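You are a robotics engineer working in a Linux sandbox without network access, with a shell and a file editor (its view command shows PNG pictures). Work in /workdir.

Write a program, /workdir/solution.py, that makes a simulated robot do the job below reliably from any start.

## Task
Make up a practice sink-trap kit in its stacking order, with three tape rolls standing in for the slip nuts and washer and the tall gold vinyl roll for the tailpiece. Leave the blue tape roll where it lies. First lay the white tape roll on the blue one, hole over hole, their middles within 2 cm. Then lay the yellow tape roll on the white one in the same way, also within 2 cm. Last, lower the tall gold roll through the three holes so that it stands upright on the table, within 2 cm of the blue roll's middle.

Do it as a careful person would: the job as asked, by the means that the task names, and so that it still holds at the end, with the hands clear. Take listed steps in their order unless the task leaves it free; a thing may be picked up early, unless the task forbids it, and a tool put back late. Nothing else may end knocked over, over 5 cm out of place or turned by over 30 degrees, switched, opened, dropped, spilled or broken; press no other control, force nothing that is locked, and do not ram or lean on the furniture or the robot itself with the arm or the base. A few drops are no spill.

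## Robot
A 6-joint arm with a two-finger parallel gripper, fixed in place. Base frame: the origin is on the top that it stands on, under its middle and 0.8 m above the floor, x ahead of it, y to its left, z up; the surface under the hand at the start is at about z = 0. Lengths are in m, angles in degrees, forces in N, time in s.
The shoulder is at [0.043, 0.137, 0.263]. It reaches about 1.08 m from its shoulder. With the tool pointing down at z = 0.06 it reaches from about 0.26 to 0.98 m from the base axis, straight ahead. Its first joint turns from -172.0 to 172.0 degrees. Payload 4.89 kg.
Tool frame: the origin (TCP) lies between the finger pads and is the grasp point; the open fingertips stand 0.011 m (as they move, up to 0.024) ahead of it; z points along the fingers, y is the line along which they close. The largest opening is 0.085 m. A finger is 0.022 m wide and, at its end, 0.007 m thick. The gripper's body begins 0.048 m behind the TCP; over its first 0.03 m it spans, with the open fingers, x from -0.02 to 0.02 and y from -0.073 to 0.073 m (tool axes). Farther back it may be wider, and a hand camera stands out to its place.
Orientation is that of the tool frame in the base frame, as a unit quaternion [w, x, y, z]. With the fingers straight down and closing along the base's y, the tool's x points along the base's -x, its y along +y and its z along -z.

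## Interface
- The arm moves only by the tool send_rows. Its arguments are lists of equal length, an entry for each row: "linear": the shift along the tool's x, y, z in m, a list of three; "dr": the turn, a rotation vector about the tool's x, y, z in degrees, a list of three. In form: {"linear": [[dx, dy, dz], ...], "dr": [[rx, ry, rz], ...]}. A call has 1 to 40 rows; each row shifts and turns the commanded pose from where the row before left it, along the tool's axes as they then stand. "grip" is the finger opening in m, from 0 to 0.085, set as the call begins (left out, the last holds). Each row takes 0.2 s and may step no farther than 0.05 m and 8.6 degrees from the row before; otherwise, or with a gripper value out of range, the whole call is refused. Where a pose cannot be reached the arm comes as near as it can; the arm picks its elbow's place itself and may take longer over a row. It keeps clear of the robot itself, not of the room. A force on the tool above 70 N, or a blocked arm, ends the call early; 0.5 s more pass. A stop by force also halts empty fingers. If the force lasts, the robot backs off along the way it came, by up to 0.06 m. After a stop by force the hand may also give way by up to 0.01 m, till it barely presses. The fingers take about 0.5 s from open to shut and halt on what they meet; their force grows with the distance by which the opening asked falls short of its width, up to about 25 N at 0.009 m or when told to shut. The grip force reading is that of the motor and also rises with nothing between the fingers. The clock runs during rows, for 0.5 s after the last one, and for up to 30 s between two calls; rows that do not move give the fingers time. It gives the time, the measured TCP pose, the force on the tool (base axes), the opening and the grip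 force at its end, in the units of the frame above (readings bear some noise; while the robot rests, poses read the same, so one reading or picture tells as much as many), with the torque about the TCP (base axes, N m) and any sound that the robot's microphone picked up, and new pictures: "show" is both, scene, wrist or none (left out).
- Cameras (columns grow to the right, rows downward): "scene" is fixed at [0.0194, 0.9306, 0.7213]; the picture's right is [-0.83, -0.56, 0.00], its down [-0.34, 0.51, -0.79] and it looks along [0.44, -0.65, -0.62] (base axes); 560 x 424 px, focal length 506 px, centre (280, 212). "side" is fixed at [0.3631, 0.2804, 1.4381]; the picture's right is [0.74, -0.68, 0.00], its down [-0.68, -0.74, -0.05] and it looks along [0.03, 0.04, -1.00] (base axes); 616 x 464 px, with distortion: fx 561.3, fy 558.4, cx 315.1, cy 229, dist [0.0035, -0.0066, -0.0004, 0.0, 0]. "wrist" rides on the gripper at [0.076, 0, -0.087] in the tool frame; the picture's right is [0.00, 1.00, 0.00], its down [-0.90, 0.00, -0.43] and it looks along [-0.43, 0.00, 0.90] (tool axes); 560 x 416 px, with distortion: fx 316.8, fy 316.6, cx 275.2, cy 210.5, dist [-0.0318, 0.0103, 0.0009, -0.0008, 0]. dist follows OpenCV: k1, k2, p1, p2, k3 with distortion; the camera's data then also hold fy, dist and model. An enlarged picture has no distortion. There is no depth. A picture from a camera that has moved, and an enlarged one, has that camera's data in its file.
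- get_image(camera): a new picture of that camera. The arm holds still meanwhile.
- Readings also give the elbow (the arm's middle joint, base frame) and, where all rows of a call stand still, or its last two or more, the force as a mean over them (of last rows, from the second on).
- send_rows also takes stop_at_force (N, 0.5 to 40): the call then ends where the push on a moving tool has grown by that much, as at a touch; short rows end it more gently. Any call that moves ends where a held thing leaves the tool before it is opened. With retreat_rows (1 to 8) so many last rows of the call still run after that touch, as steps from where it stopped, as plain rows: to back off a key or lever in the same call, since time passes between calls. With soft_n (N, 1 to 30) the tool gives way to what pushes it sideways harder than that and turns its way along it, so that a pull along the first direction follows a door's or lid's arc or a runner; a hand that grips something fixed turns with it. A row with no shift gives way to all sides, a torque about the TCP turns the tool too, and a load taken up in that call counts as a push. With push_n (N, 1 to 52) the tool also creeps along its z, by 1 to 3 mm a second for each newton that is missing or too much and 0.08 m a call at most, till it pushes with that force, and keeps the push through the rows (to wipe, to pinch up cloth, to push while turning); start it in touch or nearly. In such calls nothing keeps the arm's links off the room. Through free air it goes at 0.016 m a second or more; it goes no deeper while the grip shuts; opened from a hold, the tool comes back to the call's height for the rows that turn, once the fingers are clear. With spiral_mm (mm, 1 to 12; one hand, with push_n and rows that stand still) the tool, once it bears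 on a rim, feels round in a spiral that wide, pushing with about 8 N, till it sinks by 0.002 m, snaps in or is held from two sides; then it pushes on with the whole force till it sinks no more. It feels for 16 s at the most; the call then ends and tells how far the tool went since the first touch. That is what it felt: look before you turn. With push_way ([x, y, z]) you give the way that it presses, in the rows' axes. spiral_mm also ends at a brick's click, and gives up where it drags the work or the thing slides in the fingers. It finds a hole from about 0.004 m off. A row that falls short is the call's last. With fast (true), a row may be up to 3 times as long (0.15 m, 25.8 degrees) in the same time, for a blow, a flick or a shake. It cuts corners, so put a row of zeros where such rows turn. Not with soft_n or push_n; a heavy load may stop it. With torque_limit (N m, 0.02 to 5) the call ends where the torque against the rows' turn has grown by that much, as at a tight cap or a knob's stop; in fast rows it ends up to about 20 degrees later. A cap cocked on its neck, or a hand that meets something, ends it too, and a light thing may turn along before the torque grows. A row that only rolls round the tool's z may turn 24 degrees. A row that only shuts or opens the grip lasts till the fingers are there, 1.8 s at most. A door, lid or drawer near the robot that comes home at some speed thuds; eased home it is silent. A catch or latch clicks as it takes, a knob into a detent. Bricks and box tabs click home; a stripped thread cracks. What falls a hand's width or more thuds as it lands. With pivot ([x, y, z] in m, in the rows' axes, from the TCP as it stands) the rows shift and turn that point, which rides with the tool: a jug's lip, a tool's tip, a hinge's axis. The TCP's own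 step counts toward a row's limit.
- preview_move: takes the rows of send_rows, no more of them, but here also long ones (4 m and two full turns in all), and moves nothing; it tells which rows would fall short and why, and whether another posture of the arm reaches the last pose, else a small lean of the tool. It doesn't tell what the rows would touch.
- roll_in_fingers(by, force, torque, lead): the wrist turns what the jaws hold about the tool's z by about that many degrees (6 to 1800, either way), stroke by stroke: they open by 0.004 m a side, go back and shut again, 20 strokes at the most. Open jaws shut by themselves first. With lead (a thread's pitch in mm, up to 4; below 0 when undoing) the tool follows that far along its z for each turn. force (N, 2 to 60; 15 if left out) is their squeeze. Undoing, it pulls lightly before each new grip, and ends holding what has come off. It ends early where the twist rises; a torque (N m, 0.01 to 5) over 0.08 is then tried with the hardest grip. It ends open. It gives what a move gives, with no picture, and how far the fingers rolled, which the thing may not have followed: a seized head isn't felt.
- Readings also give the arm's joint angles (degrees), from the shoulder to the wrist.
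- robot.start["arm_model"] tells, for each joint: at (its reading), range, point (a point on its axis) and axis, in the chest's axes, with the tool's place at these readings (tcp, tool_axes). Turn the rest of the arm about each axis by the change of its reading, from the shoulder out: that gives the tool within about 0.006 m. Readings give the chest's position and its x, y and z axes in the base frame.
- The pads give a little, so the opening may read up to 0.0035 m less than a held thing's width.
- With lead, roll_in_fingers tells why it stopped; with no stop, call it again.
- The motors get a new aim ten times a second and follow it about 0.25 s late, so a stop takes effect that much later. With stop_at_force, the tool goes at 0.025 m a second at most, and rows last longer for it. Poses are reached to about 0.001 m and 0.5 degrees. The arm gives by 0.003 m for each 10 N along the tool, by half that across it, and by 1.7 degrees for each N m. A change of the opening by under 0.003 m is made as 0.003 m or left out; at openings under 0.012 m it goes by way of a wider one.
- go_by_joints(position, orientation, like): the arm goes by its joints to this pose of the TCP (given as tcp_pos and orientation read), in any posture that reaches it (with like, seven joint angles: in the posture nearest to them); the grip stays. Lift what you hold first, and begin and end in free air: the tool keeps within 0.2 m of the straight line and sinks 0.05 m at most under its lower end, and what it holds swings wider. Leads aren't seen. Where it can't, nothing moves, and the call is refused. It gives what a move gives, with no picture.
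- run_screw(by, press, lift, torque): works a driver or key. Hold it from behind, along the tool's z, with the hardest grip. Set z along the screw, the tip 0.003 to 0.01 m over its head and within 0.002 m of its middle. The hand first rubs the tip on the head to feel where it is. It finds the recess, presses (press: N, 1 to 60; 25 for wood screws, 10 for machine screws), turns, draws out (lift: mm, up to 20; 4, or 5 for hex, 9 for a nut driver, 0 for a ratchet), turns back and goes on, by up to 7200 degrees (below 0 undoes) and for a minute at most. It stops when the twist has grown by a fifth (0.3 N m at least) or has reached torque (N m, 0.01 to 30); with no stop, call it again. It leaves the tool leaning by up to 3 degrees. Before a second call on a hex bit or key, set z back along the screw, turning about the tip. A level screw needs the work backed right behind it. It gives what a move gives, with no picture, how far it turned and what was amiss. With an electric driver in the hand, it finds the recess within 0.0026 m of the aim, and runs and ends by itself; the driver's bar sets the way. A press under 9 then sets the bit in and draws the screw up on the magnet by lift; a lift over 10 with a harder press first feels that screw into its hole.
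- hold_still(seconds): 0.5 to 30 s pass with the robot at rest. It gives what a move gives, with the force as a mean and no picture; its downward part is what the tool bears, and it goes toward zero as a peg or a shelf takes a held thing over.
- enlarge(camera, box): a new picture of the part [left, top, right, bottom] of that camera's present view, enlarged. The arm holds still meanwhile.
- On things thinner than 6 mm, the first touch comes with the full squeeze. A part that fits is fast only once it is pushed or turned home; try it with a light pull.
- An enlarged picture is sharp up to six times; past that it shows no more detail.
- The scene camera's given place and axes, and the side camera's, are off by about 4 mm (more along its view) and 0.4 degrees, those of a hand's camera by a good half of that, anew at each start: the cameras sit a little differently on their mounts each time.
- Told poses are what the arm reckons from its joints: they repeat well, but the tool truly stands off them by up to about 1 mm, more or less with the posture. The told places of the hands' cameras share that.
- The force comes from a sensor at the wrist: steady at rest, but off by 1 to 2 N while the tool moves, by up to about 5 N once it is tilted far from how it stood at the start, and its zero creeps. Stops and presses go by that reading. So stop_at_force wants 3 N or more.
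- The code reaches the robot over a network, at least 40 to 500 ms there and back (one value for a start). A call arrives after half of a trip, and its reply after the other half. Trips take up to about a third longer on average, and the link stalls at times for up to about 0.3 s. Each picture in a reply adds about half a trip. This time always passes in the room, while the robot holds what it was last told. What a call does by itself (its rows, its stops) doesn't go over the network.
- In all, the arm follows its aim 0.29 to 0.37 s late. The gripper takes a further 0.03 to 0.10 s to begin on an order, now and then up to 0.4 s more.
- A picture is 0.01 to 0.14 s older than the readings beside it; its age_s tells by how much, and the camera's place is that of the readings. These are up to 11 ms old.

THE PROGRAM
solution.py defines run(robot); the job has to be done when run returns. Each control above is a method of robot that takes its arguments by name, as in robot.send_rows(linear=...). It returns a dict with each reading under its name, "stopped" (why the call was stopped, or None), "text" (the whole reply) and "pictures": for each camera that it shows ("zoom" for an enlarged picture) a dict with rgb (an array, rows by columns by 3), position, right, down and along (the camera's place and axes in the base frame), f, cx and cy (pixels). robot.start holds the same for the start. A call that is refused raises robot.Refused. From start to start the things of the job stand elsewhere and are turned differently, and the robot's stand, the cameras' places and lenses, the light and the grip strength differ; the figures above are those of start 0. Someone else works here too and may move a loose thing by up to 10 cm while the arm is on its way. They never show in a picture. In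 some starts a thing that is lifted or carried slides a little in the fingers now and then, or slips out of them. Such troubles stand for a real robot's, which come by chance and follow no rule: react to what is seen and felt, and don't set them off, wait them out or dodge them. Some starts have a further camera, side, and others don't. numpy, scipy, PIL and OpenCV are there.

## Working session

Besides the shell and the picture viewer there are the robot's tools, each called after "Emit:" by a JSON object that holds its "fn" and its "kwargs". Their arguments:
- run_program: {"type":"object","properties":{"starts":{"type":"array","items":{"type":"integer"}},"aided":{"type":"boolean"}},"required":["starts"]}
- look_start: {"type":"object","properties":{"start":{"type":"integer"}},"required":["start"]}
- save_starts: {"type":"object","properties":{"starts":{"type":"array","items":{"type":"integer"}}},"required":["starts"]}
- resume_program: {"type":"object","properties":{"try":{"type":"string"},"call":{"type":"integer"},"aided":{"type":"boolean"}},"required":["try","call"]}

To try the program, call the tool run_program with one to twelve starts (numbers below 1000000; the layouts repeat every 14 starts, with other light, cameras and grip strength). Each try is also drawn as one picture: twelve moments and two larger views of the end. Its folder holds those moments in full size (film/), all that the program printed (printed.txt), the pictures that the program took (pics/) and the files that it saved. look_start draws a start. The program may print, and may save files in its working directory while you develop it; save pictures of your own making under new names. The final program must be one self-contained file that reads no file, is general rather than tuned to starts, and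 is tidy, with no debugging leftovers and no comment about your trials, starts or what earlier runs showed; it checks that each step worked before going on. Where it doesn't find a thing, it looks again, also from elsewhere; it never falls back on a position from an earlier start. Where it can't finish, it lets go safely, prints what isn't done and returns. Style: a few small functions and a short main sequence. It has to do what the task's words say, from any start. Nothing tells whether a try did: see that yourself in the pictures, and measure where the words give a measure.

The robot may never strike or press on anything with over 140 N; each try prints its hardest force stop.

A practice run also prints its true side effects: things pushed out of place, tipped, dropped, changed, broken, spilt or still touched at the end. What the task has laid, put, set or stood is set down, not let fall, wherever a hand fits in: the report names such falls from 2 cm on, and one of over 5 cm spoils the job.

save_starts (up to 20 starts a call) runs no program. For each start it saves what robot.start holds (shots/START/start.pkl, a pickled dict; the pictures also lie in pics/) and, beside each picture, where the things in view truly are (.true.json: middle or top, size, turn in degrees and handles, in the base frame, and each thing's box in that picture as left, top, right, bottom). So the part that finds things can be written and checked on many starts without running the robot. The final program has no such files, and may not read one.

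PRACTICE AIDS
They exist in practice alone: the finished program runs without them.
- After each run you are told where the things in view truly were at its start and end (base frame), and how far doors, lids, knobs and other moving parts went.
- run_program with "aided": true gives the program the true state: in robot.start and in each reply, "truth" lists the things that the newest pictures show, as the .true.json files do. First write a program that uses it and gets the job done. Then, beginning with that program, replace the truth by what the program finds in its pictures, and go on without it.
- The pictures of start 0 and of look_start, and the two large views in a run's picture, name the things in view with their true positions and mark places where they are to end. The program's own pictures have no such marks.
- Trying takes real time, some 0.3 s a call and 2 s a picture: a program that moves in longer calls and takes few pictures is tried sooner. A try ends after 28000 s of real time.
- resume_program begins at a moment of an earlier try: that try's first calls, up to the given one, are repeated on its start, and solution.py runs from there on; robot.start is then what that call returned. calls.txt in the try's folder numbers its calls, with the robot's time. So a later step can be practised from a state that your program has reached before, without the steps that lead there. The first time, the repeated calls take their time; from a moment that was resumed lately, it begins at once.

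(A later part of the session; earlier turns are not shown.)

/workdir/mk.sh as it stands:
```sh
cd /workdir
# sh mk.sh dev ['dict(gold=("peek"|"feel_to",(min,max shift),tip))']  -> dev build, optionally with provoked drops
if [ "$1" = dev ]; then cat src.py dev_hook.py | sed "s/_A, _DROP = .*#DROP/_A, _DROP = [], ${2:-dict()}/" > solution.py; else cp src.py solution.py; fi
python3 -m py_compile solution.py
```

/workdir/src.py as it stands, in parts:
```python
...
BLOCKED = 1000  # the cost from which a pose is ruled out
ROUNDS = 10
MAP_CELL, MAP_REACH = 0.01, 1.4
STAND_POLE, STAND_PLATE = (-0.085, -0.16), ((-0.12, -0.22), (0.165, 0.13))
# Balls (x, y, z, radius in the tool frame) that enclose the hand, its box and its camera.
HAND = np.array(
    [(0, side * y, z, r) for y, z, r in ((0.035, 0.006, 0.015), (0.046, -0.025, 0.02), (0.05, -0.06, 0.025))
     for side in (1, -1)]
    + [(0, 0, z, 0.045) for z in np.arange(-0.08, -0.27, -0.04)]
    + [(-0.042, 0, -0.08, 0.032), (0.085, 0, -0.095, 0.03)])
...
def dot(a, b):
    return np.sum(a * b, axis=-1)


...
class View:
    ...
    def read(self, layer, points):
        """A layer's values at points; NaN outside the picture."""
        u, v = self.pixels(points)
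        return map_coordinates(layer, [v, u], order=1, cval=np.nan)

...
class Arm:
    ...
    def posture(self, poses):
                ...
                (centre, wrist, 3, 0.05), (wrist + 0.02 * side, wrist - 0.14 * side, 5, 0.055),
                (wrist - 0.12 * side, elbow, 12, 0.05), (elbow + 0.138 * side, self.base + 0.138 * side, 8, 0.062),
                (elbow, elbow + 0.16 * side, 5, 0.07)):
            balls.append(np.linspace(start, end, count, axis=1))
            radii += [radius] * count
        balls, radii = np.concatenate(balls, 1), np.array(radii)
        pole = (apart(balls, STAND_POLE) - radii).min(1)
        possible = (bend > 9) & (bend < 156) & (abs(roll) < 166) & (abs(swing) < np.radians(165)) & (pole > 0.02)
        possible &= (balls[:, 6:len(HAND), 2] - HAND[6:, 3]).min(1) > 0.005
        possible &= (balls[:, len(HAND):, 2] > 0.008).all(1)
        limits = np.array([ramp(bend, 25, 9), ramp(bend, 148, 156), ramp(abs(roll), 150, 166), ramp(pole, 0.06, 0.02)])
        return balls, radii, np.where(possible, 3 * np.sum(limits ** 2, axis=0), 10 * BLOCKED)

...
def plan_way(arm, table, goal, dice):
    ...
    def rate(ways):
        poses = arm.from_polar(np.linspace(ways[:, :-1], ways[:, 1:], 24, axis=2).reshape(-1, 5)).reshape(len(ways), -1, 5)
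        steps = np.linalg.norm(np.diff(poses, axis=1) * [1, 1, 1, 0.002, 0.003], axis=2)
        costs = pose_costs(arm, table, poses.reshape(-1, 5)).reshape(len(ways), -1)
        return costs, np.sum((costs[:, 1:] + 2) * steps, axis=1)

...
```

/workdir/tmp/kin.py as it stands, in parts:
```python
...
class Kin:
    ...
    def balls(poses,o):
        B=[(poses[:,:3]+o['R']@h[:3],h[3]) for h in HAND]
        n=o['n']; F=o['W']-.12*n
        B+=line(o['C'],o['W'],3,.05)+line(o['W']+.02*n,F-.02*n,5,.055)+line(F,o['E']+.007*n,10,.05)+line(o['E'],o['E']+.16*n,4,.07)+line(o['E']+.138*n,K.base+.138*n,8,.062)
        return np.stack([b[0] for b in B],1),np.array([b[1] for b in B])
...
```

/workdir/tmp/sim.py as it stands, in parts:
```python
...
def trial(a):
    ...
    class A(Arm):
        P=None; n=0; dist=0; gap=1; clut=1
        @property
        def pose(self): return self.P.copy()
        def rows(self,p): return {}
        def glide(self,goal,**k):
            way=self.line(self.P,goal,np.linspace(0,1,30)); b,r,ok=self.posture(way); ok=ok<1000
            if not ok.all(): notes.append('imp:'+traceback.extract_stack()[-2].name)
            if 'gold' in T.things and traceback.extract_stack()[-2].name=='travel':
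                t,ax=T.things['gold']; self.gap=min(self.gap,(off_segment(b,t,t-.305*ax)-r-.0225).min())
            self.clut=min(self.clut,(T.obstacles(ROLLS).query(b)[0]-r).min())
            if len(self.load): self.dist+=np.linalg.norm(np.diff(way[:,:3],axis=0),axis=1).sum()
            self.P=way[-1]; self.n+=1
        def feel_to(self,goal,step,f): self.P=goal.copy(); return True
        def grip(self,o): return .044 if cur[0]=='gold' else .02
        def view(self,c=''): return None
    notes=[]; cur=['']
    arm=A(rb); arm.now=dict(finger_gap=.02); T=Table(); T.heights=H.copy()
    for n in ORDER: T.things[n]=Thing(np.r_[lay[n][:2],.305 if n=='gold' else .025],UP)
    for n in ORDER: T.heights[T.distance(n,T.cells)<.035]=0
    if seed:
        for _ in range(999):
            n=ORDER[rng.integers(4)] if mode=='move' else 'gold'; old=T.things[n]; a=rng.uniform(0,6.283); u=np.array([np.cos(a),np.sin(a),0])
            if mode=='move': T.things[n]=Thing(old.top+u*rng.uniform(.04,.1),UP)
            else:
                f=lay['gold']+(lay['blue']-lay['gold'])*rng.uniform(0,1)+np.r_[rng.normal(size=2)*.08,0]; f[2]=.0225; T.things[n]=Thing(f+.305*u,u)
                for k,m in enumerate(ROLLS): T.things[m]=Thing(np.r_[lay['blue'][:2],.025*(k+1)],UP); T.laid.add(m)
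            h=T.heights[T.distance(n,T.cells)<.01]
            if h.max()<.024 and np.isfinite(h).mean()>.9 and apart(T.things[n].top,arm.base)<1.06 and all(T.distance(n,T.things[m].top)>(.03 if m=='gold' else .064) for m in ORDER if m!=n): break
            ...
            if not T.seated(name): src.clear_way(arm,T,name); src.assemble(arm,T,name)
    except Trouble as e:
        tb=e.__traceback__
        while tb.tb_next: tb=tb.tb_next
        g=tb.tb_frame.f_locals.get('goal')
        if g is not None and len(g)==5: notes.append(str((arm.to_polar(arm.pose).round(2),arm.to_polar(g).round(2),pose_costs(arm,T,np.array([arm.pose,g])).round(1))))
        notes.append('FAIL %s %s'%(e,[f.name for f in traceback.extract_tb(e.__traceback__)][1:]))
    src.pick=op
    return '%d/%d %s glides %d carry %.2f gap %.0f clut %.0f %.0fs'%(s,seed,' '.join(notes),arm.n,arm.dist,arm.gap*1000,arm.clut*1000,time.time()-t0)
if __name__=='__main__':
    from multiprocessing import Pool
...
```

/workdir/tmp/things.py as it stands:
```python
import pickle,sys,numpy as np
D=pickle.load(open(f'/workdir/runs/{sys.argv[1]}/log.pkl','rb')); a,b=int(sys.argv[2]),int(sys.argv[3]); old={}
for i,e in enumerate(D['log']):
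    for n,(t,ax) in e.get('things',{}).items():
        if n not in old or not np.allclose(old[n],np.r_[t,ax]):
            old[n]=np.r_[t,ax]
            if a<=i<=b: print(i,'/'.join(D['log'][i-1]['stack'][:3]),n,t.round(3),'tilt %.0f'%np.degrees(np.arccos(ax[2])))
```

```bash
cd /workdir && sed -i 's/^    if seed:$/    T.homes=[t.top for t in T.things.values()]; arm.lost_at=lay["blue"]\n    if seed:/' tmp/sim.py && python3 tmp/sim.py "range(0,2)" move | awk '{printf "%s | ", $0} NR%2==0{print ""}';  python3 tmp/sim.py "range(1,5)" lie | awk '{printf "%s | ", $0} NR%2==0{print ""}'
```

```text
0/0 w-24 y-24 g-4 glides 20 carry 1.48 gap 60 clut 28 3s | 1/0 w-24 y36 g0 glides 20 carry 1.47 gap 62 clut 33 2s | 
2/0 w0 y12 g0 glides 20 carry 1.56 gap 60 clut 67 3s | 3/0 w8 y0 g-4 glides 24 carry 1.54 gap 61 clut 31 4s | 
4/0 w0 y0 g0 glides 28 carry 2.17 gap 55 clut 37 6s | 5/0 w0 y-40 g0 glides 22 carry 1.51 gap 50 clut 31 3s | 
6/0 w0 y0 g0 glides 24 carry 1.58 gap 53 clut 82 5s | 7/0 w28 y44 g0 glides 30 carry 2.87 gap 32 clut 14 8s | 
8/0 w-16 y-24 g0 glides 22 carry 1.56 gap 40 clut 62 3s | 9/0 w0 y0 g-8 glides 24 carry 1.41 gap 65 clut 20 5s | 
10/0 w-24 y44 g0 glides 26 carry 1.47 gap 57 clut 81 5s | 11/0 w16 y16 g0 glides 28 carry 1.65 gap 52 clut 35 5s | 
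12/0 w12 y-4 g12 glides 26 carry 1.86 gap 64 clut 25 5s | 13/0 w-20 y-16 g0 glides 28 carry 1.64 gap 63 clut 14 7s | 
0/1 w-4 y4 g4 glides 18 carry 1.66 gap 51 clut 19 3s | 1/1 w-24 y36 g0 glides 20 carry 1.52 gap 62 clut 33 2s | 
2/1 w0 y12 g0 glides 20 carry 1.59 gap 60 clut 67 3s | 3/1 w8 y0 g-4 glides 24 carry 1.59 gap 61 clut 31 4s | 
4/1 w0 y0 g0 glides 28 carry 2.14 gap 58 clut 37 6s | 5/1 w0 y40 g0 glides 24 carry 1.58 gap 51 clut 18 4s | 
6/1 w0 y0 g0 glides 24 carry 1.59 gap 53 clut 47 5s | 7/1 w28 y44 g0 glides 30 carry 2.81 gap 32 clut 14 8s | 
8/1 w-16 y-24 g0 glides 22 carry 1.66 gap 53 clut 62 3s | 9/1 w0 y0 g-8 glides 26 carry 1.50 gap 68 clut 25 6s | 
10/1 w-24 y24 g0 glides 28 carry 1.46 gap 57 clut 95 6s | 11/1 w16 y16 g0 glides 28 carry 1.66 gap 52 clut 35 4s | 
12/1 w-8 y-4 g12 glides 26 carry 2.08 gap 62 clut 20 5s | 13/1 w-20 y-16 g-12 glides 26 carry 2.17 gap 45 clut 10 6s | 
0/1 g-72 aside g0 glides 11 carry 0.94 gap 70 clut 34 1s | 1/1 g48 aside g0 glides 11 carry 0.84 gap 70 clut 34 1s | 
2/1 g72 aside g0 glides 11 carry 0.85 gap 70 clut 17 1s | 3/1 g48 aside g-4 glides 11 carry 0.81 gap 71 clut 36 1s | 
4/1 g-48 aside g0 glides 11 carry 0.89 gap 70 clut 35 1s | 5/1 g48 aside g0 glides 11 carry 0.84 gap 70 clut 80 1s | 
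6/1 g48 aside g0 glides 13 carry 0.77 gap 70 clut 101 2s | 7/1 g80 aside g8 glides 11 carry 0.95 gap 68 clut 31 1s | 
8/1 g48 aside g0 glides 11 carry 0.85 gap 70 clut 101 1s | 9/1 g48 aside g0 glides 11 carry 0.83 gap 70 clut 35 1s | 
10/1 g-48 aside g0 glides 11 carry 0.81 gap 70 clut 14 1s | 11/1 g48 aside g0 glides 11 carry 0.82 gap 70 clut 101 1s | 
12/1 g64 aside g12 glides 13 carry 1.17 gap 71 clut 23 2s | 13/1 g56 aside g0 glides 11 carry 0.80 gap 70 clut 13 1s | 
0/2 g64 aside g0 glides 11 carry 0.86 gap 70 clut 29 1s | 1/2 g48 aside g0 glides 11 carry 0.81 gap 70 clut 40 1s | 
2/2 g48 aside g0 glides 11 carry 0.80 gap 70 clut 52 1s | 3/2 g80 aside g-4 glides 11 carry 0.75 gap 68 clut 5 1s | 
4/2 g-48 aside g0 glides 11 carry 0.92 gap 70 clut 56 1s | 5/2 g56 aside g0 glides 11 carry 0.92 gap 70 clut 3 1s | 
6/2 g56 aside g0 glides 11 carry 0.86 gap 70 clut 26 1s | 7/2 g48 aside g0 glides 11 carry 1.24 gap 70 clut 21 1s | 
8/2 g56 aside g4 glides 11 carry 1.07 gap 71 clut 101 1s | 9/2 g80 aside g0 glides 11 carry 0.90 gap 68 clut 29 1s | 
10/2 g48 aside g0 glides 11 carry 0.80 gap 70 clut 64 1s | 11/2 g48 aside g0 glides 11 carry 0.81 gap 70 clut 29 1s | 
12/2 g64 aside g12 glides 13 carry 0.94 gap 71 clut 9 2s | 13/2 g72 aside g0 glides 11 carry 0.82 gap 70 clut 20 1s | 
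0/3 g-48 aside g0 glides 11 carry 0.96 gap 70 clut 8 1s | 1/3 g40 aside g0 glides 11 carry 0.90 gap 70 clut 36 1s | 
2/3 g48 aside g0 glides 11 carry 0.88 gap 70 clut 26 1s | 3/3 g64 aside g-4 glides 11 carry 0.92 gap 71 clut 10 1s | 
4/3 g56 aside g0 glides 11 carry 0.94 gap 70 clut 17 1s | 5/3 g88 aside g0 glides 11 carry 0.92 gap 52 clut 76 1s | 
6/3 g48 aside g0 glides 11 carry 0.80 gap 70 clut 101 1s | 7/3 g48 aside g0 glides 11 carry 0.87 gap 70 clut 38 1s | 
8/3 g48 aside g0 glides 11 carry 0.88 gap 70 clut 49 1s | 9/3 g48 aside g0 glides 11 carry 0.81 gap 70 clut 34 1s | 
10/3 g64 aside g0 glides 11 carry 0.87 gap 70 clut 88 1s | 11/3 g64 aside g0 glides 11 carry 0.84 gap 70 clut 1 1s | 
12/3 g88 aside g12 glides 13 carry 1.11 gap 52 clut 8 2s | 13/3 g48 aside g0 glides 17 carry 0.86 gap 70 clut 28 3s | 
0/4 g-56 aside g0 glides 15 carry 1.21 gap 70 clut 8 3s | 1/4 g-48 aside g0 glides 13 carry 0.85 gap 70 clut 71 1s | 
2/4 g56 aside g0 glides 11 carry 0.84 gap 70 clut 34 1s | 3/4 g64 aside g-4 glides 11 carry 0.80 gap 71 clut 25 1s | 
4/4 g48 aside g0 glides 11 carry 0.96 gap 70 clut 85 1s | 5/4 g80 aside g0 glides 11 carry 0.89 gap 68 clut 22 1s | 
6/4 g48 aside g0 glides 11 carry 0.80 gap 70 clut 63 1s | 7/4 g64 aside g0 glides 11 carry 0.89 gap 70 clut 34 1s | 
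8/4 g64 aside g4 glides 11 carry 1.10 gap 71 clut 14 1s | 9/4 g64 aside g8 glides 11 carry 0.98 gap 71 clut 41 1s | 
10/4 g40 aside g0 glides 11 carry 0.97 gap 70 clut 40 1s | 11/4 g72 aside g0 glides 11 carry 0.93 gap 70 clut 37 1s | 
12/4 g40 aside g12 glides 13 carry 0.83 gap 71 clut 18 2s | 13/4 g56 aside g0 glides 11 carry 0.78 gap 70 clut 7 1s | 
```

```bash
cd /workdir && python3 - <<'E'
s=open('src.py').read()
def rep(a,b):
    global s
    assert s.count(a)==1,(s.count(a),a); s=s.replace(a,b)
rep('''        possible &= (balls[:, 6:len(HAND), 2]''','''        possible &= abs(dot(axes[..., 2], side)) < 0.88  # short of the wrist's dead point
        possible &= (balls[:, 6:len(HAND), 2]''')
rep('''        return costs, np.sum((costs[:, 1:] + 2) * steps, axis=1)''','''        height = HW * bool(len(arm.load)) * (poses[:, 1:, 2] - ends[:, 2].min())  # a load is best carried low
        return costs, np.sum((costs[:, 1:] + height + 2) * steps, axis=1)''')
rep("ROUNDS = 10\n","ROUNDS = 10\nHW = float(__import__('os').environ.get('HW', 0))\n")
open('src.py','w').write(s)
s=open('tmp/sim.py').read()
s=s.replace("            self.P=way[-1]; self.n+=1","            if len(self.load) and self.held!='gold': self.hi+=(np.linalg.norm(np.diff(way[:,:3],axis=0),axis=1)*(way[1:,2]>.27)).sum(); self.top=max(self.top,way[:,2].max())\n            self.P=way[-1]; self.n+=1").replace("P=None; n=0;","hi=top=0; P=None; n=0;").replace("clut %.0f %.0fs'%","clut %.0f %.0fs hi %.2f top %.2f'%").replace("time.time()-t0)\n","time.time()-t0,arm.hi,arm.top)\n")
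open('tmp/sim.py','w').write(s)
E
for h in 0 30 80; do echo HW $h; HW=$h python3 tmp/sim.py "range(0,1)" move | awk '{printf "%s | ", $0} NR%2==0{print ""}'; done
```

```text
HW 0
0/0 w-24 y-24 g-4 glides 20 carry 1.48 gap 60 clut 28 3s hi 0.00 top 0.17 | 1/0 w-24 y36 g0 glides 20 carry 1.47 gap 62 clut 33 2s hi 0.00 top 0.19 | 
2/0 w0 y12 g0 glides 20 carry 1.56 gap 60 clut 67 3s hi 0.00 top 0.23 | 3/0 w8 y0 g-4 glides 24 carry 1.54 gap 61 clut 31 4s hi 0.00 top 0.21 | 
4/0 w0 y0 g0 glides 28 carry 2.17 gap 55 clut 37 6s hi 0.81 top 0.34 | 5/0 w0 y-40 g0 glides 22 carry 1.51 gap 50 clut 31 3s hi 0.00 top 0.19 | 
6/0 w0 y0 g0 glides 24 carry 1.58 gap 53 clut 82 5s hi 0.00 top 0.22 | 7/0 w28 y44 g0 glides 30 carry 2.87 gap 32 clut 14 8s hi 1.60 top 0.46 | 
8/0 w-16 y-24 g0 glides 22 carry 1.56 gap 40 clut 62 3s hi 0.00 top 0.20 | 9/0 w0 y0 g-8 glides 24 carry 1.41 gap 65 clut 20 5s hi 0.00 top 0.20 | 
10/0 w-24 y44 g0 glides 26 carry 1.47 gap 57 clut 81 5s hi 0.00 top 0.19 | 11/0 w16 y16 g0 glides 28 carry 1.65 gap 52 clut 35 4s hi 0.00 top 0.25 | 
12/0 w12 y-4 g12 glides 26 carry 1.86 gap 64 clut 25 5s hi 0.43 top 0.36 | 13/0 w-20 y-16 g0 glides 28 carry 1.64 gap 63 clut 14 7s hi 0.00 top 0.23 | 
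HW 30
0/0 w-24 y-24 g-4 glides 20 carry 1.48 gap 60 clut 28 4s hi 0.00 top 0.17 | 1/0 w-24 y36 g0 glides 20 carry 1.47 gap 62 clut 33 3s hi 0.00 top 0.19 | 
2/0 w0 y12 g0 glides 20 carry 1.56 gap 60 clut 67 3s hi 0.00 top 0.23 | 3/0 w8 y0 g-4 glides 24 carry 1.55 gap 61 clut 31 4s hi 0.00 top 0.20 | 
4/0 w0 y0 g0 glides 28 carry 2.09 gap 55 clut 37 6s hi 0.00 top 0.27 | 5/0 w0 y-40 g0 glides 22 carry 1.51 gap 50 clut 30 3s hi 0.00 top 0.17 | 
6/0 w0 y0 g0 glides 24 carry 1.58 gap 53 clut 82 4s hi 0.00 top 0.20 | 7/0 w28 y44 g0 glides 30 carry 2.56 gap 32 clut 10 8s hi 1.18 top 0.41 | 
8/0 w-16 y-24 g0 glides 22 carry 1.57 gap 40 clut 62 3s hi 0.00 top 0.20 | 9/0 w0 y0 g-8 glides 24 carry 1.42 gap 65 clut 20 4s hi 0.00 top 0.20 | 
10/0 w-24 y44 g0 glides 26 carry 1.49 gap 58 clut 81 5s hi 0.00 top 0.19 | 11/0 w16 y16 g0 glides 28 carry 1.60 gap 50 clut 35 4s hi 0.00 top 0.23 | 
12/0 w12 y-4 g12 glides 26 carry 1.85 gap 65 clut 22 5s hi 0.38 top 0.36 | 13/0 w-20 y-16 g0 glides 28 carry 1.65 gap 63 clut 14 6s hi 0.00 top 0.22 | 
HW 80
0/0 w-24 y-24 g-4 glides 20 carry 1.48 gap 60 clut 28 3s hi 0.00 top 0.17 | 1/0 w-24 y36 g0 glides 20 carry 1.47 gap 62 clut 33 2s hi 0.00 top 0.19 | 
2/0 w0 y12 g0 glides 20 carry 1.56 gap 60 clut 67 3s hi 0.00 top 0.23 | 3/0 w8 y0 g-4 glides 24 carry 1.56 gap 58 clut 31 4s hi 0.00 top 0.20 | 
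4/0 w0 y0 g0 glides 28 carry 2.04 gap 46 clut 37 7s hi 0.00 top 0.24 | 5/0 w0 y-40 g0 glides 22 carry 1.51 gap 50 clut 30 3s hi 0.00 top 0.17 | 
6/0 w0 y0 g0 glides 24 carry 1.58 gap 53 clut 82 5s hi 0.00 top 0.20 | 7/0 w28 y44 g0 glides 30 carry 2.56 gap 28 clut 6 8s hi 0.92 top 0.36 | 
8/0 w-16 y-24 g0 glides 22 carry 1.58 gap 40 clut 62 3s hi 0.00 top 0.20 | 9/0 w0 y0 g-8 glides 24 carry 1.42 gap 65 clut 20 5s hi 0.00 top 0.20 | 
10/0 w-24 y44 g0 glides 26 carry 1.49 gap 58 clut 81 5s hi 0.00 top 0.19 | 11/0 w16 y16 g0 glides 28 carry 1.60 gap 27 clut 35 5s hi 0.00 top 0.23 | 
12/0 w12 y-4 g12 glides 26 carry 1.84 gap 56 clut 17 5s hi 0.35 top 0.36 | 13/0 w-20 y-16 g0 glides 28 carry 1.76 gap 63 clut 14 7s hi 0.00 top 0.17 | 
```

```bash
cd /workdir && sed -i "/^HW = /d; s/height = HW \* /height = 25 * /" src.py && sh mk.sh dev 'dict(gold=("feel_to",(0.04,0.09),0))'
```

```text
(no output)
```

Emit:
{"fn": "run_program", "kwargs": {"starts": [30,37,38,39,40], "aided": true}}

```text
start 30: the program ran to its end; ended at 301 s after 165 calls; force stops 0; side effects: weeding pen was pushed out of place; picture: runs/013_start30/film.png
truly, at the start (base frame, m): masking tape middle [0.418, 0.499, 0.013], turned -159.0 degrees; masking tape middle [0.49, 0.267, 0.013], turned -135.0 degrees; masking tape middle [0.758, 0.682, 0.013], turned -91.0 degrees; vinyl roll middle [0.573, 0.122, 0.153], turned -119.0 degrees; craft table top [0.728, 0.262, 0.0], turned -135.0 degrees; tumbler cradle middle [0.371, 0.025, 0.021], turned -135.0 degrees
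truly, at the end (base frame, m): masking tape middle [0.488, 0.268, 0.038], turned -178.0 degrees; masking tape middle [0.49, 0.267, 0.013], turned -135.0 degrees; masking tape middle [0.488, 0.268, 0.063], turned -108.0 degrees; vinyl roll middle [0.611, 0.021, 0.153], turned -35.0 degrees; blank tumbler middle [0.474, -0.085, 0.103], turned -135.0 degrees; cured tumbler middle [0.612, -0.23, 0.103], turned -135.0 degrees; weeding pen middle [0.725, 0.106, 0.006], turned 155.0 degrees; vinyl sheet middle [0.762, -0.006, 0.0], its own corners [[0.642, 0.129, 0.0], [0.606, -0.097, 0.0], [0.882, -0.141, 0.0], [0.918, 0.085, 0.0]], 100% lying open
truly, parts that move: alcohol spray trigger turns from 0 (shut) to 20 (open) degrees: -0 at the start, -0 to -0 on the way, -0 at the end; epoxy resin pump slides from 0 (shut) to 16 (open) mm: -0 at the start, -0 to -0 on the way, -0 at the end; weeding pen button slides from 0 (shut) to 5 (open) mm: -0 at the start, -0 to -0 on the way, -0 at the end; heat gun switch turns from -12 (shut) to 12 (open) degrees: -12 at the start, -12 to -12 on the way, -12 at the end
Trouble: the gold roll slipped out of the fingers
Trouble: a move was stopped in row 6: the arm was blocked (forearm on something outside); the commanded pose is now the measured one
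Trouble: a move was stopped in row 6: the arm was blocked (forearm on something outside); the commanded pose is now the measured one
Trouble: a move was stopped in row 6: the arm was blocked (forearm on something outside); the commanded pose is now the measured one
Trouble: a move was stopped in row 6: the arm was blocked; the commanded pose is now the measured one
Trouble: a move was stopped in row 6: the arm was blocked (forearm on something outside); the commanded pose is now the measured one
Trouble: a move was stopped in row 6: the arm was blocked (forearm on something outside); the commanded pose is now the measured one
Trouble: a move was stopped in row 6: the arm was blocked (forearm on something outside); the commanded pose is now the measured one
Trouble: a move was stopped in row 6: the arm was blocked (forearm on something outside); the commanded pose is now the measured one
Trouble: a move was stopped in row 6: the arm was blocked; the commanded pose is now the measured one
Not done: the gold roll is not in place

start 37: the program ran to its end; ended at 916 s after 637 calls; force stops 0; side effects: vinyl roll tipped; vinyl roll was dropped, not set down; picture: runs/013_start37/film.png
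truly, at the start (base frame, m): masking tape middle [0.438, 0.474, 0.013], turned -179.0 degrees; masking tape middle [0.41, 0.232, 0.013], turned -135.0 degrees; masking tape middle [0.665, 0.642, 0.013], turned -17.0 degrees; vinyl roll middle [0.607, 0.206, 0.153], turned 122.0 degrees; craft table top [0.728, 0.262, 0.0], turned -135.0 degrees
truly, at the end (base frame, m): masking tape middle [0.412, 0.228, 0.038], turned 164.0 degrees; masking tape middle [0.41, 0.232, 0.013], turned -135.0 degrees; masking tape middle [0.413, 0.226, 0.063], turned -35.0 degrees; vinyl roll middle [0.142, 0.11, 0.021], turned 76.0 degrees; craft table top [0.728, 0.262, 0.0], turned -135.0 degrees
truly, parts that move: alcohol spray trigger turns from 0 (shut) to 20 (open) degrees: -0 at the start, -0 to -0 on the way, -0 at the end; weeding pen button slides from 0 (shut) to 5 (open) mm: -0 at the start, -0 to -0 on the way, -0 at the end
Trouble: the yellow roll is no longer there
Trouble: the gold roll slipped out of the fingers
Trouble: the gold roll is not to be found
Trouble: the gold roll is not to be found
Trouble: the gold roll is not to be found
Trouble: the gold roll is not to be found
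Trouble: the gold roll is not to be found
Trouble: the gold roll is not to be found
Trouble: the gold roll is not to be found
Trouble: the gold roll is not to be found
Not done: the gold roll is not in place

start 38: the program ran to its end; ended at 350 s after 178 calls; force stops 0; side effects: none; picture: runs/013_start38/film.png
truly, at the start (base frame, m): masking tape middle [0.471, 0.506, 0.013], turned 157.0 degrees; masking tape middle [0.384, 0.258, 0.013], turned -135.0 degrees; masking tape middle [0.754, 0.681, 0.013], turned 109.0 degrees; vinyl roll middle [0.528, 0.314, 0.153], turned -99.0 degrees; craft table top [0.728, 0.262, 0.0], turned -135.0 degrees; tumbler cradle middle [0.371, 0.025, 0.021], turned -135.0 degrees; blank tumbler middle [0.474, -0.085, 0.103], turned -135.0 degrees; vinyl overhang middle [0.702, 0.36, 0.036], its own corners [[0.7, 0.364, 0.0], [0.7, 0.364, 0.0], [0.704, 0.355, 0.0], [0.704, 0.355, 0.0]], 39% lying open; snowflake tumbler middle [0.743, 0.266, 0.037], turned -156.0 degrees; long vinyl strip middle [0.709, 0.28, 0.012], its own corners [[0.717, 0.231, 0.027], [0.697, 0.343, 0.002], [0.702, 0.343, 0.001], [0.719, 0.231, 0.021]], 100% lying open; weeding pen button middle [0.693, 0.151, 0.006], slid to -0.0 (shut 0.0, open 0.005); weeding pen middle [0.668, 0.089, 0.007], turned -24.0 degrees
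truly, at the end (base frame, m): masking tape middle [0.383, 0.26, 0.038], turned 146.0 degrees; masking tape middle [0.384, 0.258, 0.013], turned -135.0 degrees; masking tape middle [0.383, 0.259, 0.063], turned 99.0 degrees; vinyl roll middle [0.383, 0.263, 0.153], turned -99.0 degrees; craft table top [0.728, 0.262, 0.0], turned -135.0 degrees
truly, parts that move: weeding pen button slides from 0 (shut) to 5 (open) mm: -0 at the start, -0 to -0 on the way, -0 at the end; heat gun switch turns from -12 (shut) to 12 (open) degrees: -12 at the start, -12 to -12 on the way, -12 at the end
Trouble: the yellow roll did not come to its seat
Trouble: the gold roll slipped out of the fingers
Done: the kit is made up.

start 39: the program ran to its end; ended at 278 s after 169 calls; force stops 0; side effects: none; picture: runs/013_start39/film.png
truly, at the start (base frame, m): masking tape middle [0.044, 0.656, 0.013], turned 52.0 degrees; masking tape middle [0.187, 0.509, 0.013], turned -90.0 degrees; masking tape middle [0.166, 0.881, 0.013], turned 125.0 degrees; vinyl roll middle [0.282, 0.4, 0.153], turned 13.0 degrees; craft table top [0.33, 0.7, 0.0], turned -90.0 degrees; blank tumbler middle [0.395, 0.275, 0.103], turned -90.0 degrees; weeding pen middle [0.41, 0.535, 0.007], turned 21.0 degrees; weeding pen button middle [0.384, 0.597, 0.006], slid to -0.0 (shut 0.0, open 0.005); tumbler cradle middle [0.245, 0.28, 0.021], turned -90.0 degrees; snowflake tumbler middle [0.338, 0.713, 0.037], turned -112.0 degrees; long vinyl strip middle [0.303, 0.699, 0.012], its own corners [[0.344, 0.67, 0.027], [0.25, 0.735, 0.002], [0.254, 0.739, 0.001], [0.345, 0.671, 0.021]], 100% lying open; vinyl sheet middle [0.543, 0.534, 0.0], its own corners [[0.363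, 0.546, 0.0], [0.497, 0.36, 0.0], [0.723, 0.523, 0.0], [0.589, 0.709, 0.0]], 100% lying open; cured tumbler middle [0.595, 0.27, 0.103], turned -90.0 degrees; vinyl overhang middle [0.242, 0.751, 0.036], its own corners [[0.238, 0.752, 0.0], [0.238, 0.752, 0.0], [0.247, 0.749, 0.0], [0.247, 0.749, 0.0]], 39% lying open; vinyl wad middle [0.311, 0.166, 0.01], turned -90.0 degrees; scrap dish middle [0.31, 0.155, 0.015], turned -90.0 degrees
truly, at the end (base frame, m): masking tape middle [0.185, 0.506, 0.038], turned 73.0 degrees; masking tape middle [0.187, 0.509, 0.013], turned -90.0 degrees; masking tape middle [0.184, 0.506, 0.063], turned 65.0 degrees; vinyl roll middle [0.185, 0.507, 0.153], turned 26.0 degrees; craft table top [0.33, 0.7, 0.0], turned -90.0 degrees
truly, parts that move: weeding pen button slides from 0 (shut) to 5 (open) mm: -0 at the start, -0 to -0 on the way, -0 at the end; alcohol spray trigger turns from 0 (shut) to 20 (open) degrees: -0 at the start, -0 to -0 on the way, -0 at the end; epoxy resin pump slides from 0 (shut) to 16 (open) mm: -0 at the start, -0 to -0 on the way, -0 at the end
Trouble: the white roll slipped out of the fingers
Trouble: the gold roll slipped out of the fingers
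Done: the kit is made up.

start 40: the program ran to its end; ended at 937 s after 528 calls; force stops 0; side effects: vinyl roll tipped; vinyl roll on the floor; vinyl roll was dropped, not set down; picture: runs/013_start40/film.png
truly, at the start (base frame, m): masking tape middle [0.36, 0.47, 0.013], turned 7.0 degrees; masking tape middle [0.275, 0.241, 0.013], turned -135.0 degrees; masking tape middle [0.667, 0.596, 0.013], turned 55.0 degrees; vinyl roll middle [0.485, 0.219, 0.153], turned -17.0 degrees; craft table top [0.693, 0.297, 0.0], turned -135.0 degrees
truly, at the end (base frame, m): masking tape middle [0.273, 0.242, 0.038], turned -120.0 degrees; masking tape middle [0.275, 0.241, 0.013], turned -135.0 degrees; masking tape middle [0.274, 0.243, 0.063], turned 144.0 degrees; vinyl roll middle [-0.122, 0.244, -0.779], turned 58.0 degrees; craft table top [0.693, 0.297, 0.0], turned -135.0 degrees
truly, parts that move: alcohol spray trigger turns from 0 (shut) to 20 (open) degrees: -0 at the start, -0 to -0 on the way, -0 at the end; weeding pen button slides from 0 (shut) to 5 (open) mm: -0 at the start, -0 to -0 on the way, -0 at the end
Trouble: the white roll slipped out of the fingers
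Trouble: the yellow roll slipped out of the fingers
Trouble: the yellow roll slipped out of the fingers
Trouble: the gold roll slipped out of the fingers
Trouble: the gold roll is not to be found
Trouble: the gold roll is not to be found
Trouble: the gold roll is not to be found
Trouble: the gold roll is not to be found
Trouble: the gold roll is not to be found
Trouble: the gold roll is not to be found
Not done: the gold roll is not in place
```

```bash
cd /workdir && f() { python3 tmp/show.py $1 $2 $3 | cut -c1-240 | grep -v "look_down.*glide [^(s]*$\|release\|free_hand"; python3 tmp/things.py $1 $2 $3; echo; }; f 013_start30 120 142; f 013_start37 64 100; f 013_start38 70 118;
```

```text
120 198s clear_way/pick/glide 0.665 0.035 0.164 y 102 l 34 g0.0416 F [-1.2, 0.5, -2.8]   ('v', 0.638, 0.155, 0.156, 90)
122 206s clear_way/put_aside/set_down/travel/glide 0.620 0.019 0.417 y -12 l-56 g0.0416 F [-0.7, 1.8, -0.9]   ('v', 0.613, 0.022, 0.293, 1)
123 214s clear_way/put_aside/set_down/feel_to 0.620 0.019 0.282 y -12 l-56 g0.0416 F [-1.0, 2.1, 0.0]   ('v', 0.612, 0.021, 0.158, 0)
124 217s clear_way/put_aside/set_down/feel_to 0.620 0.019 0.277 y -12 l-56 g0.0416 F [-0.9, 2.0, 1.4] stopped in row 8: the force on the tool changed by as much as was asked; the commanded pose now lies on the row's line, as far along as th
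129 225s clear_way/survey/locate/look_down/travel/glide 0.610 0.016 0.399 y -10 l-49 g0.0851 F [-0.6, 1.7, 1.4] stopped in row 6: the arm was blocked (forearm on something outside); the commanded pose is now the measured one 
133 234s survey/locate/look_down/travel/glide 0.606 0.015 0.397 y  -9 l-47 g0.0851 F [-0.3, 1.4, 1.0] stopped in row 6: the arm was blocked (forearm on something outside); the commanded pose is now the measured one 
137 243s survey/locate/look_down/travel/glide 0.611 0.015 0.400 y -10 l-49 g0.0851 F [-0.5, 1.6, 1.1] stopped in row 6: the arm was blocked (forearm on something outside); the commanded pose is now the measured one 
141 252s survey/locate/look_down/travel/glide 0.609 0.014 0.399 y  -9 l-49 g0.0851 F [-0.7, 1.4, 1.1] stopped in row 6: the arm was blocked; the commanded pose is now the measured one 
125 clear_way/put_aside/set_down gold [0.62  0.02  0.305] tilt 0

65 90s assemble/pick/travel/glide 0.478 0.298 0.205 y  15 l  0 g0.0851 F [-0.4, 0.0, -0.2]  
66 93s assemble/pick/travel/glide 0.587 0.462 0.186 y  11 l -0 g0.0851 F [-0.4, 0.4, -0.1]  
67 95s assemble/pick/travel/glide 0.691 0.600 0.166 y  30 l -0 g0.0851 F [-0.8, -0.1, -0.2]  
70 99s assemble/pick/travel/glide 0.645 0.480 0.394 y  30 l  0 g0.0851 F [-0.8, 0.7, -0.6]  
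96 132s assemble/pick/travel/glide 0.685 0.601 0.165 y  30 l -0 g0.0851 F [-0.2, -0.1, 0.6]  
99 134s assemble/pick/glide 0.688 0.603 0.076 y  30 l  0 g0.0436 F [-0.4, 0.1, 0.3]  
100 137s assemble/pick/feel_to 0.688 0.602 0.026 y  30 l  0 g0.0436 F [-0.2, 0.2, 0.4]  
64 assemble/view white [0.413 0.227 0.05 ] tilt 0
69 assemble/pick/view yellow [0.621 0.522 0.252] tilt 0
78 survey/locate/look_down gold [0.61  0.205 0.305] tilt 0
84 survey/search/<genexpr> yellow [0.669 0.645 0.025] tilt 0
89 survey/search/locate yellow [0.664 0.641 0.025] tilt 0
94 survey/locate/look_down white [0.413 0.226 0.05 ] tilt 0
98 assemble/pick/view yellow [0.664 0.643 0.025] tilt 0

72 130s assemble/pick/glide 0.724 0.642 0.078 y -30 l 44 g0.0444 F [-1.1, -0.8, 1.5]  
73 134s assemble/pick/feel_to 0.724 0.642 0.027 y -30 l 44 g0.0444 F [-1.7, -0.9, 1.4]  
74 136s assemble/pick/grip 0.724 0.642 0.027 y -30 l 44 g0.0213 F [-1.4, -0.3, 3.4]   ('m', 0.751, 0.678, 0.013, 0)
75 140s assemble/pick/glide 0.723 0.643 0.167 y -30 l 44 g0.0213 F [-1.1, -1.2, -0.5]   ('m', 0.751, 0.678, 0.152, 0)
77 148s assemble/peek/travel/glide 0.340 0.327 0.186 y -36 l 44 g0.0213 F [-1.5, -0.5, -0.3]   ('m', 0.37, 0.359, 0.172, 0)
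81 153s assemble/set_down/travel/glide 0.349 0.226 0.147 y -36 l 44 g0.0213 F [-1.1, -0.8, -0.1]   ('m', 0.38, 0.258, 0.133, 0)
82 159s assemble/set_down/feel_to 0.349 0.226 0.082 y -36 l 44 g0.0213 F [-0.8, -1.0, -0.1]   ('m', 0.379, 0.258, 0.068, 0)
83 162s assemble/set_down/feel_to 0.349 0.227 0.077 y -36 l 44 g0.0213 F [-2.0, -0.5, 1.0] stopped in row 8: the force on the tool changed by as much as was asked; the commanded pose now lies on the row's line, as far along as the tool got 
106 204s assemble/pick/travel/glide 0.375 0.213 0.183 y   0 l -6 g0.0852 F [0.1, 0.2, -0.1]  
109 209s assemble/pick/travel/glide 0.397 0.215 0.217 y  24 l -0 g0.0852 F [-0.4, -0.3, -1.4]  
112 213s assemble/pick/glide 0.398 0.215 0.126 y  24 l  0 g0.0447 F [0.5, -0.1, 0.0]  
113 216s assemble/pick/feel_to 0.398 0.215 0.076 y  24 l  0 g0.0447 F [0.1, 0.0, 0.3]  
114 219s assemble/pick/grip 0.398 0.215 0.076 y  24 l  0 g0.0183 F [0.0, -0.3, 0.4]   ('m', 0.379, 0.257, 0.063, 0)
115 222s assemble/pick/glide 0.399 0.214 0.216 y  24 l  0 g0.0183 F [0.0, 0.5, -1.9]   ('m', 0.379, 0.256, 0.202, 0)
117 226s assemble/peek/travel/glide 0.373 0.288 0.200 y  18 l  0 g0.0183 F [0.1, -0.6, -1.2]   ('m', 0.359, 0.331, 0.187, 0)
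71 assemble/pick/view yellow [0.754 0.679 0.025] tilt 0
79 assemble/peek/view white [0.383 0.259 0.05 ] tilt 0
84 assemble/set_down/feel_to yellow [0.384 0.26  0.075] tilt 0
88 assemble/view yellow [0.428 0.248 0.04 ] tilt 14
99 survey/locate/look_down gold [0.526 0.314 0.305] tilt 0
104 survey/locate/look_down yellow [0.376 0.259 0.04 ] tilt 14
108 assemble/pick/view yellow [0.378 0.258 0.075] tilt 0
111 assemble/pick/view yellow [0.379 0.258 0.075] tilt 0
```

```bash
cd /workdir && f() { python3 tmp/show.py $1 $2 $3 | cut -c1-240 | grep -v "look_down\|release\|free_hand"; echo; }; f 013_start40 44 190; f 013_start39 44 70
```

```text
46 71s assemble/pick/travel/glide 0.326 0.504 0.167 y  42 l -0 g0.0853 F [-0.1, 0.4, -0.5]  
49 74s assemble/pick/glide 0.327 0.505 0.076 y  42 l  0 g0.0443 F [-0.3, 0.2, 0.0]  
50 78s assemble/pick/feel_to 0.327 0.505 0.027 y  42 l  0 g0.0443 F [0.1, 0.5, 0.1]  
51 80s assemble/pick/grip 0.326 0.505 0.027 y  42 l -0 g0.0187 F [0.1, 0.5, -0.1]   ('m', 0.357, 0.47, 0.013, 0)
52 83s assemble/pick/glide 0.326 0.505 0.165 y  42 l  0 g0.0187 F [-0.1, 0.3, -2.0]   ('m', 0.357, 0.47, 0.151, 0)
54 86s assemble/peek/travel/glide 0.344 0.401 0.168 y  30 l  0 g0.0000 F [-0.3, 1.0, -0.1] stopped in row 9: the held thing left the tool; the commanded pose is now the measured one  ('m', 0.372, 0.403, 0.013, 0)
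82 129s assemble/pick/travel/glide 0.326 0.417 0.166 y  72 l -0 g0.0853 F [-0.4, 0.3, -0.2]  
85 132s assemble/pick/glide 0.327 0.418 0.076 y  72 l  0 g0.0446 F [0.0, 0.1, -0.3]  
86 136s assemble/pick/feel_to 0.327 0.419 0.025 y  72 l  0 g0.0446 F [-0.5, 0.1, -0.2]  
87 138s assemble/pick/grip 0.327 0.418 0.025 y  72 l  0 g0.0191 F [0.0, 0.7, -0.2]  
88 141s assemble/pick/glide 0.326 0.419 0.166 y  72 l -0 g0.0191 F [0.2, 0.4, -1.7]   ('m', 0.37, 0.404, 0.151, 0)
90 148s assemble/peek/travel/glide 0.289 0.193 0.175 y -36 l  0 g0.0187 F [0.4, 0.9, -1.3]   ('m', 0.262, 0.155, 0.16, 1)
94 153s assemble/set_down/travel/glide 0.301 0.279 0.121 y -36 l  0 g0.0187 F [0.0, 0.1, -1.1]   ('m', 0.273, 0.242, 0.106, 1)
95 158s assemble/set_down/feel_to 0.301 0.279 0.058 y -36 l -0 g0.0187 F [0.2, 0.4, -0.7]   ('m', 0.273, 0.242, 0.043, 0)
96 160s assemble/set_down/feel_to 0.301 0.280 0.053 y -36 l -0 g0.0187 F [0.0, 0.5, -0.7] stopped in row 8: the force on the tool changed by as much as was asked; the commanded pose now lies on the row's line, as far along as the tool got  
102 174s assemble/pick/travel/glide 0.624 0.614 0.167 y  66 l -4 g0.0853 F [0.1, -0.1, -0.4]  
105 178s assemble/pick/glide 0.623 0.617 0.076 y  66 l -4 g0.0436 F [0.3, 0.5, -0.3]  
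106 181s assemble/pick/feel_to 0.623 0.616 0.026 y  66 l -4 g0.0436 F [0.3, 0.5, 0.1]  
107 184s assemble/pick/grip 0.623 0.616 0.026 y  66 l -4 g0.0173 F [0.1, 0.4, 0.2]   ('m', 0.665, 0.596, 0.013, 0)
108 187s assemble/pick/glide 0.623 0.616 0.167 y  66 l -4 g0.0173 F [0.0, 0.1, -1.9]   ('m', 0.665, 0.595, 0.153, 1)
110 193s assemble/peek/travel/glide 0.428 0.492 0.167 y  79 l -4 g0.0166 F [0.3, 0.6, -1.5]   ('m', 0.473, 0.481, 0.146, 4)
111 197s assemble/peek/travel/glide 0.394 0.402 0.167 y  15 l -4 g0.0000 F [-0.3, 0.5, -0.3] stopped in row 16: the held thing left the tool; the commanded pose is now the measured one  ('m', 0.42, 0.377, 0.013, 0)
136 236s assemble/pick/travel/glide 0.407 0.331 0.168 y -12 l  8 g0.0853 F [-0.2, 0.5, 0.0]  
139 239s assemble/pick/glide 0.406 0.330 0.077 y -12 l  8 g0.0436 F [-0.2, 0.6, 0.1]  
140 243s assemble/pick/feel_to 0.407 0.332 0.028 y -12 l  8 g0.0436 F [0.0, 0.4, 0.2]  
141 244s assemble/pick/grip 0.407 0.332 0.028 y -12 l  8 g0.0194 F [-0.5, -0.2, 0.2]   ('m', 0.418, 0.376, 0.013, 1)
142 246s assemble/pick/glide 0.406 0.331 0.101 y -12 l  8 g0.0000 F [0.1, 0.3, 0.1] stopped in row 6: the held thing left the tool; the commanded pose is now the measured one 
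167 285s assemble/pick/travel/glide 0.404 0.330 0.167 y -12 l  8 g0.0853 F [-0.2, 0.5, 0.4]  
170 289s assemble/pick/glide 0.404 0.330 0.077 y -12 l  8 g0.0443 F [-0.4, 0.1, 0.0]  
171 292s assemble/pick/feel_to 0.404 0.330 0.028 y -12 l  8 g0.0443 F [0.0, 0.2, -0.1]  
172 294s assemble/pick/grip 0.405 0.330 0.028 y -12 l  8 g0.0194 F [-0.6, -0.2, 0.1]   ('m', 0.416, 0.375, 0.013, 1)
173 298s assemble/pick/glide 0.403 0.330 0.167 y -12 l  8 g0.0194 F [-0.5, 0.5, -1.7]   ('m', 0.415, 0.375, 0.151, 0)
175 303s assemble/peek/travel/glide 0.337 0.238 0.185 y  46 l  8 g0.0194 F [0.0, 0.4, -1.3]   ('m', 0.305, 0.271, 0.17, 3)
176 306s assemble/peek/travel/glide 0.336 0.170 0.225 y  67 l  8 g0.0194 F [-0.2, 0.7, -1.5]   ('m', 0.295, 0.19, 0.21, 3)
177 310s assemble/peek/travel/glide 0.261 0.202 0.248 y 120 l  8 g0.0191 F [-0.1, 0.4, -1.1]   ('m', 0.219, 0.18, 0.233, 3)
181 314s assemble/set_down/travel/glide 0.283 0.209 0.249 y 123 l  8 g0.0191 F [-0.5, 0.1, -1.7]   ('m', 0.243, 0.185, 0.234, 2)
182 317s assemble/set_down/travel/glide 0.332 0.232 0.158 y 130 l  8 g0.0194 F [-0.6, -0.1, -1.1]   ('m', 0.295, 0.204, 0.143, 2)
183 320s assemble/set_down/travel/glide 0.314 0.264 0.147 y 120 l  8 g0.0194 F [-0.2, 0.3, -1.5]   ('m', 0.272, 0.242, 0.132, 3)
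184 325s assemble/set_down/feel_to 0.314 0.264 0.084 y 120 l  8 g0.0191 F [-0.4, 0.1, -1.1]   ('m', 0.273, 0.243, 0.068, 4)
185 326s assemble/set_down/feel_to 0.314 0.264 0.082 y 120 l  8 g0.0191 F [-0.2, 0.2, -0.3] stopped in row 4: the force on the tool changed by as much as was asked; the commanded pose now lies on the row's line, as far along as the tool got

46 63s assemble/pick/travel/glide 0.002 0.671 0.166 y  78 l-36 g0.0851 F [-1.1, -0.2, 0.7]  
49 66s assemble/pick/glide 0.000 0.672 0.078 y  78 l-36 g0.0446 F [-2.1, 0.3, 1.1]  
50 70s assemble/pick/feel_to 0.000 0.672 0.027 y  78 l-36 g0.0446 F [-1.9, -0.2, 0.9]  
51 71s assemble/pick/grip 0.001 0.672 0.028 y  78 l-36 g0.0208 F [-2.4, 0.2, 0.8]  
52 74s assemble/pick/glide -0.001 0.672 0.166 y  78 l-36 g0.0000 F [-1.6, -0.3, -0.2] stopped in row 10: the held thing left the tool; the commanded pose is now the measured one  ('m', 0.041, 0.652, 0.013, 0)
```

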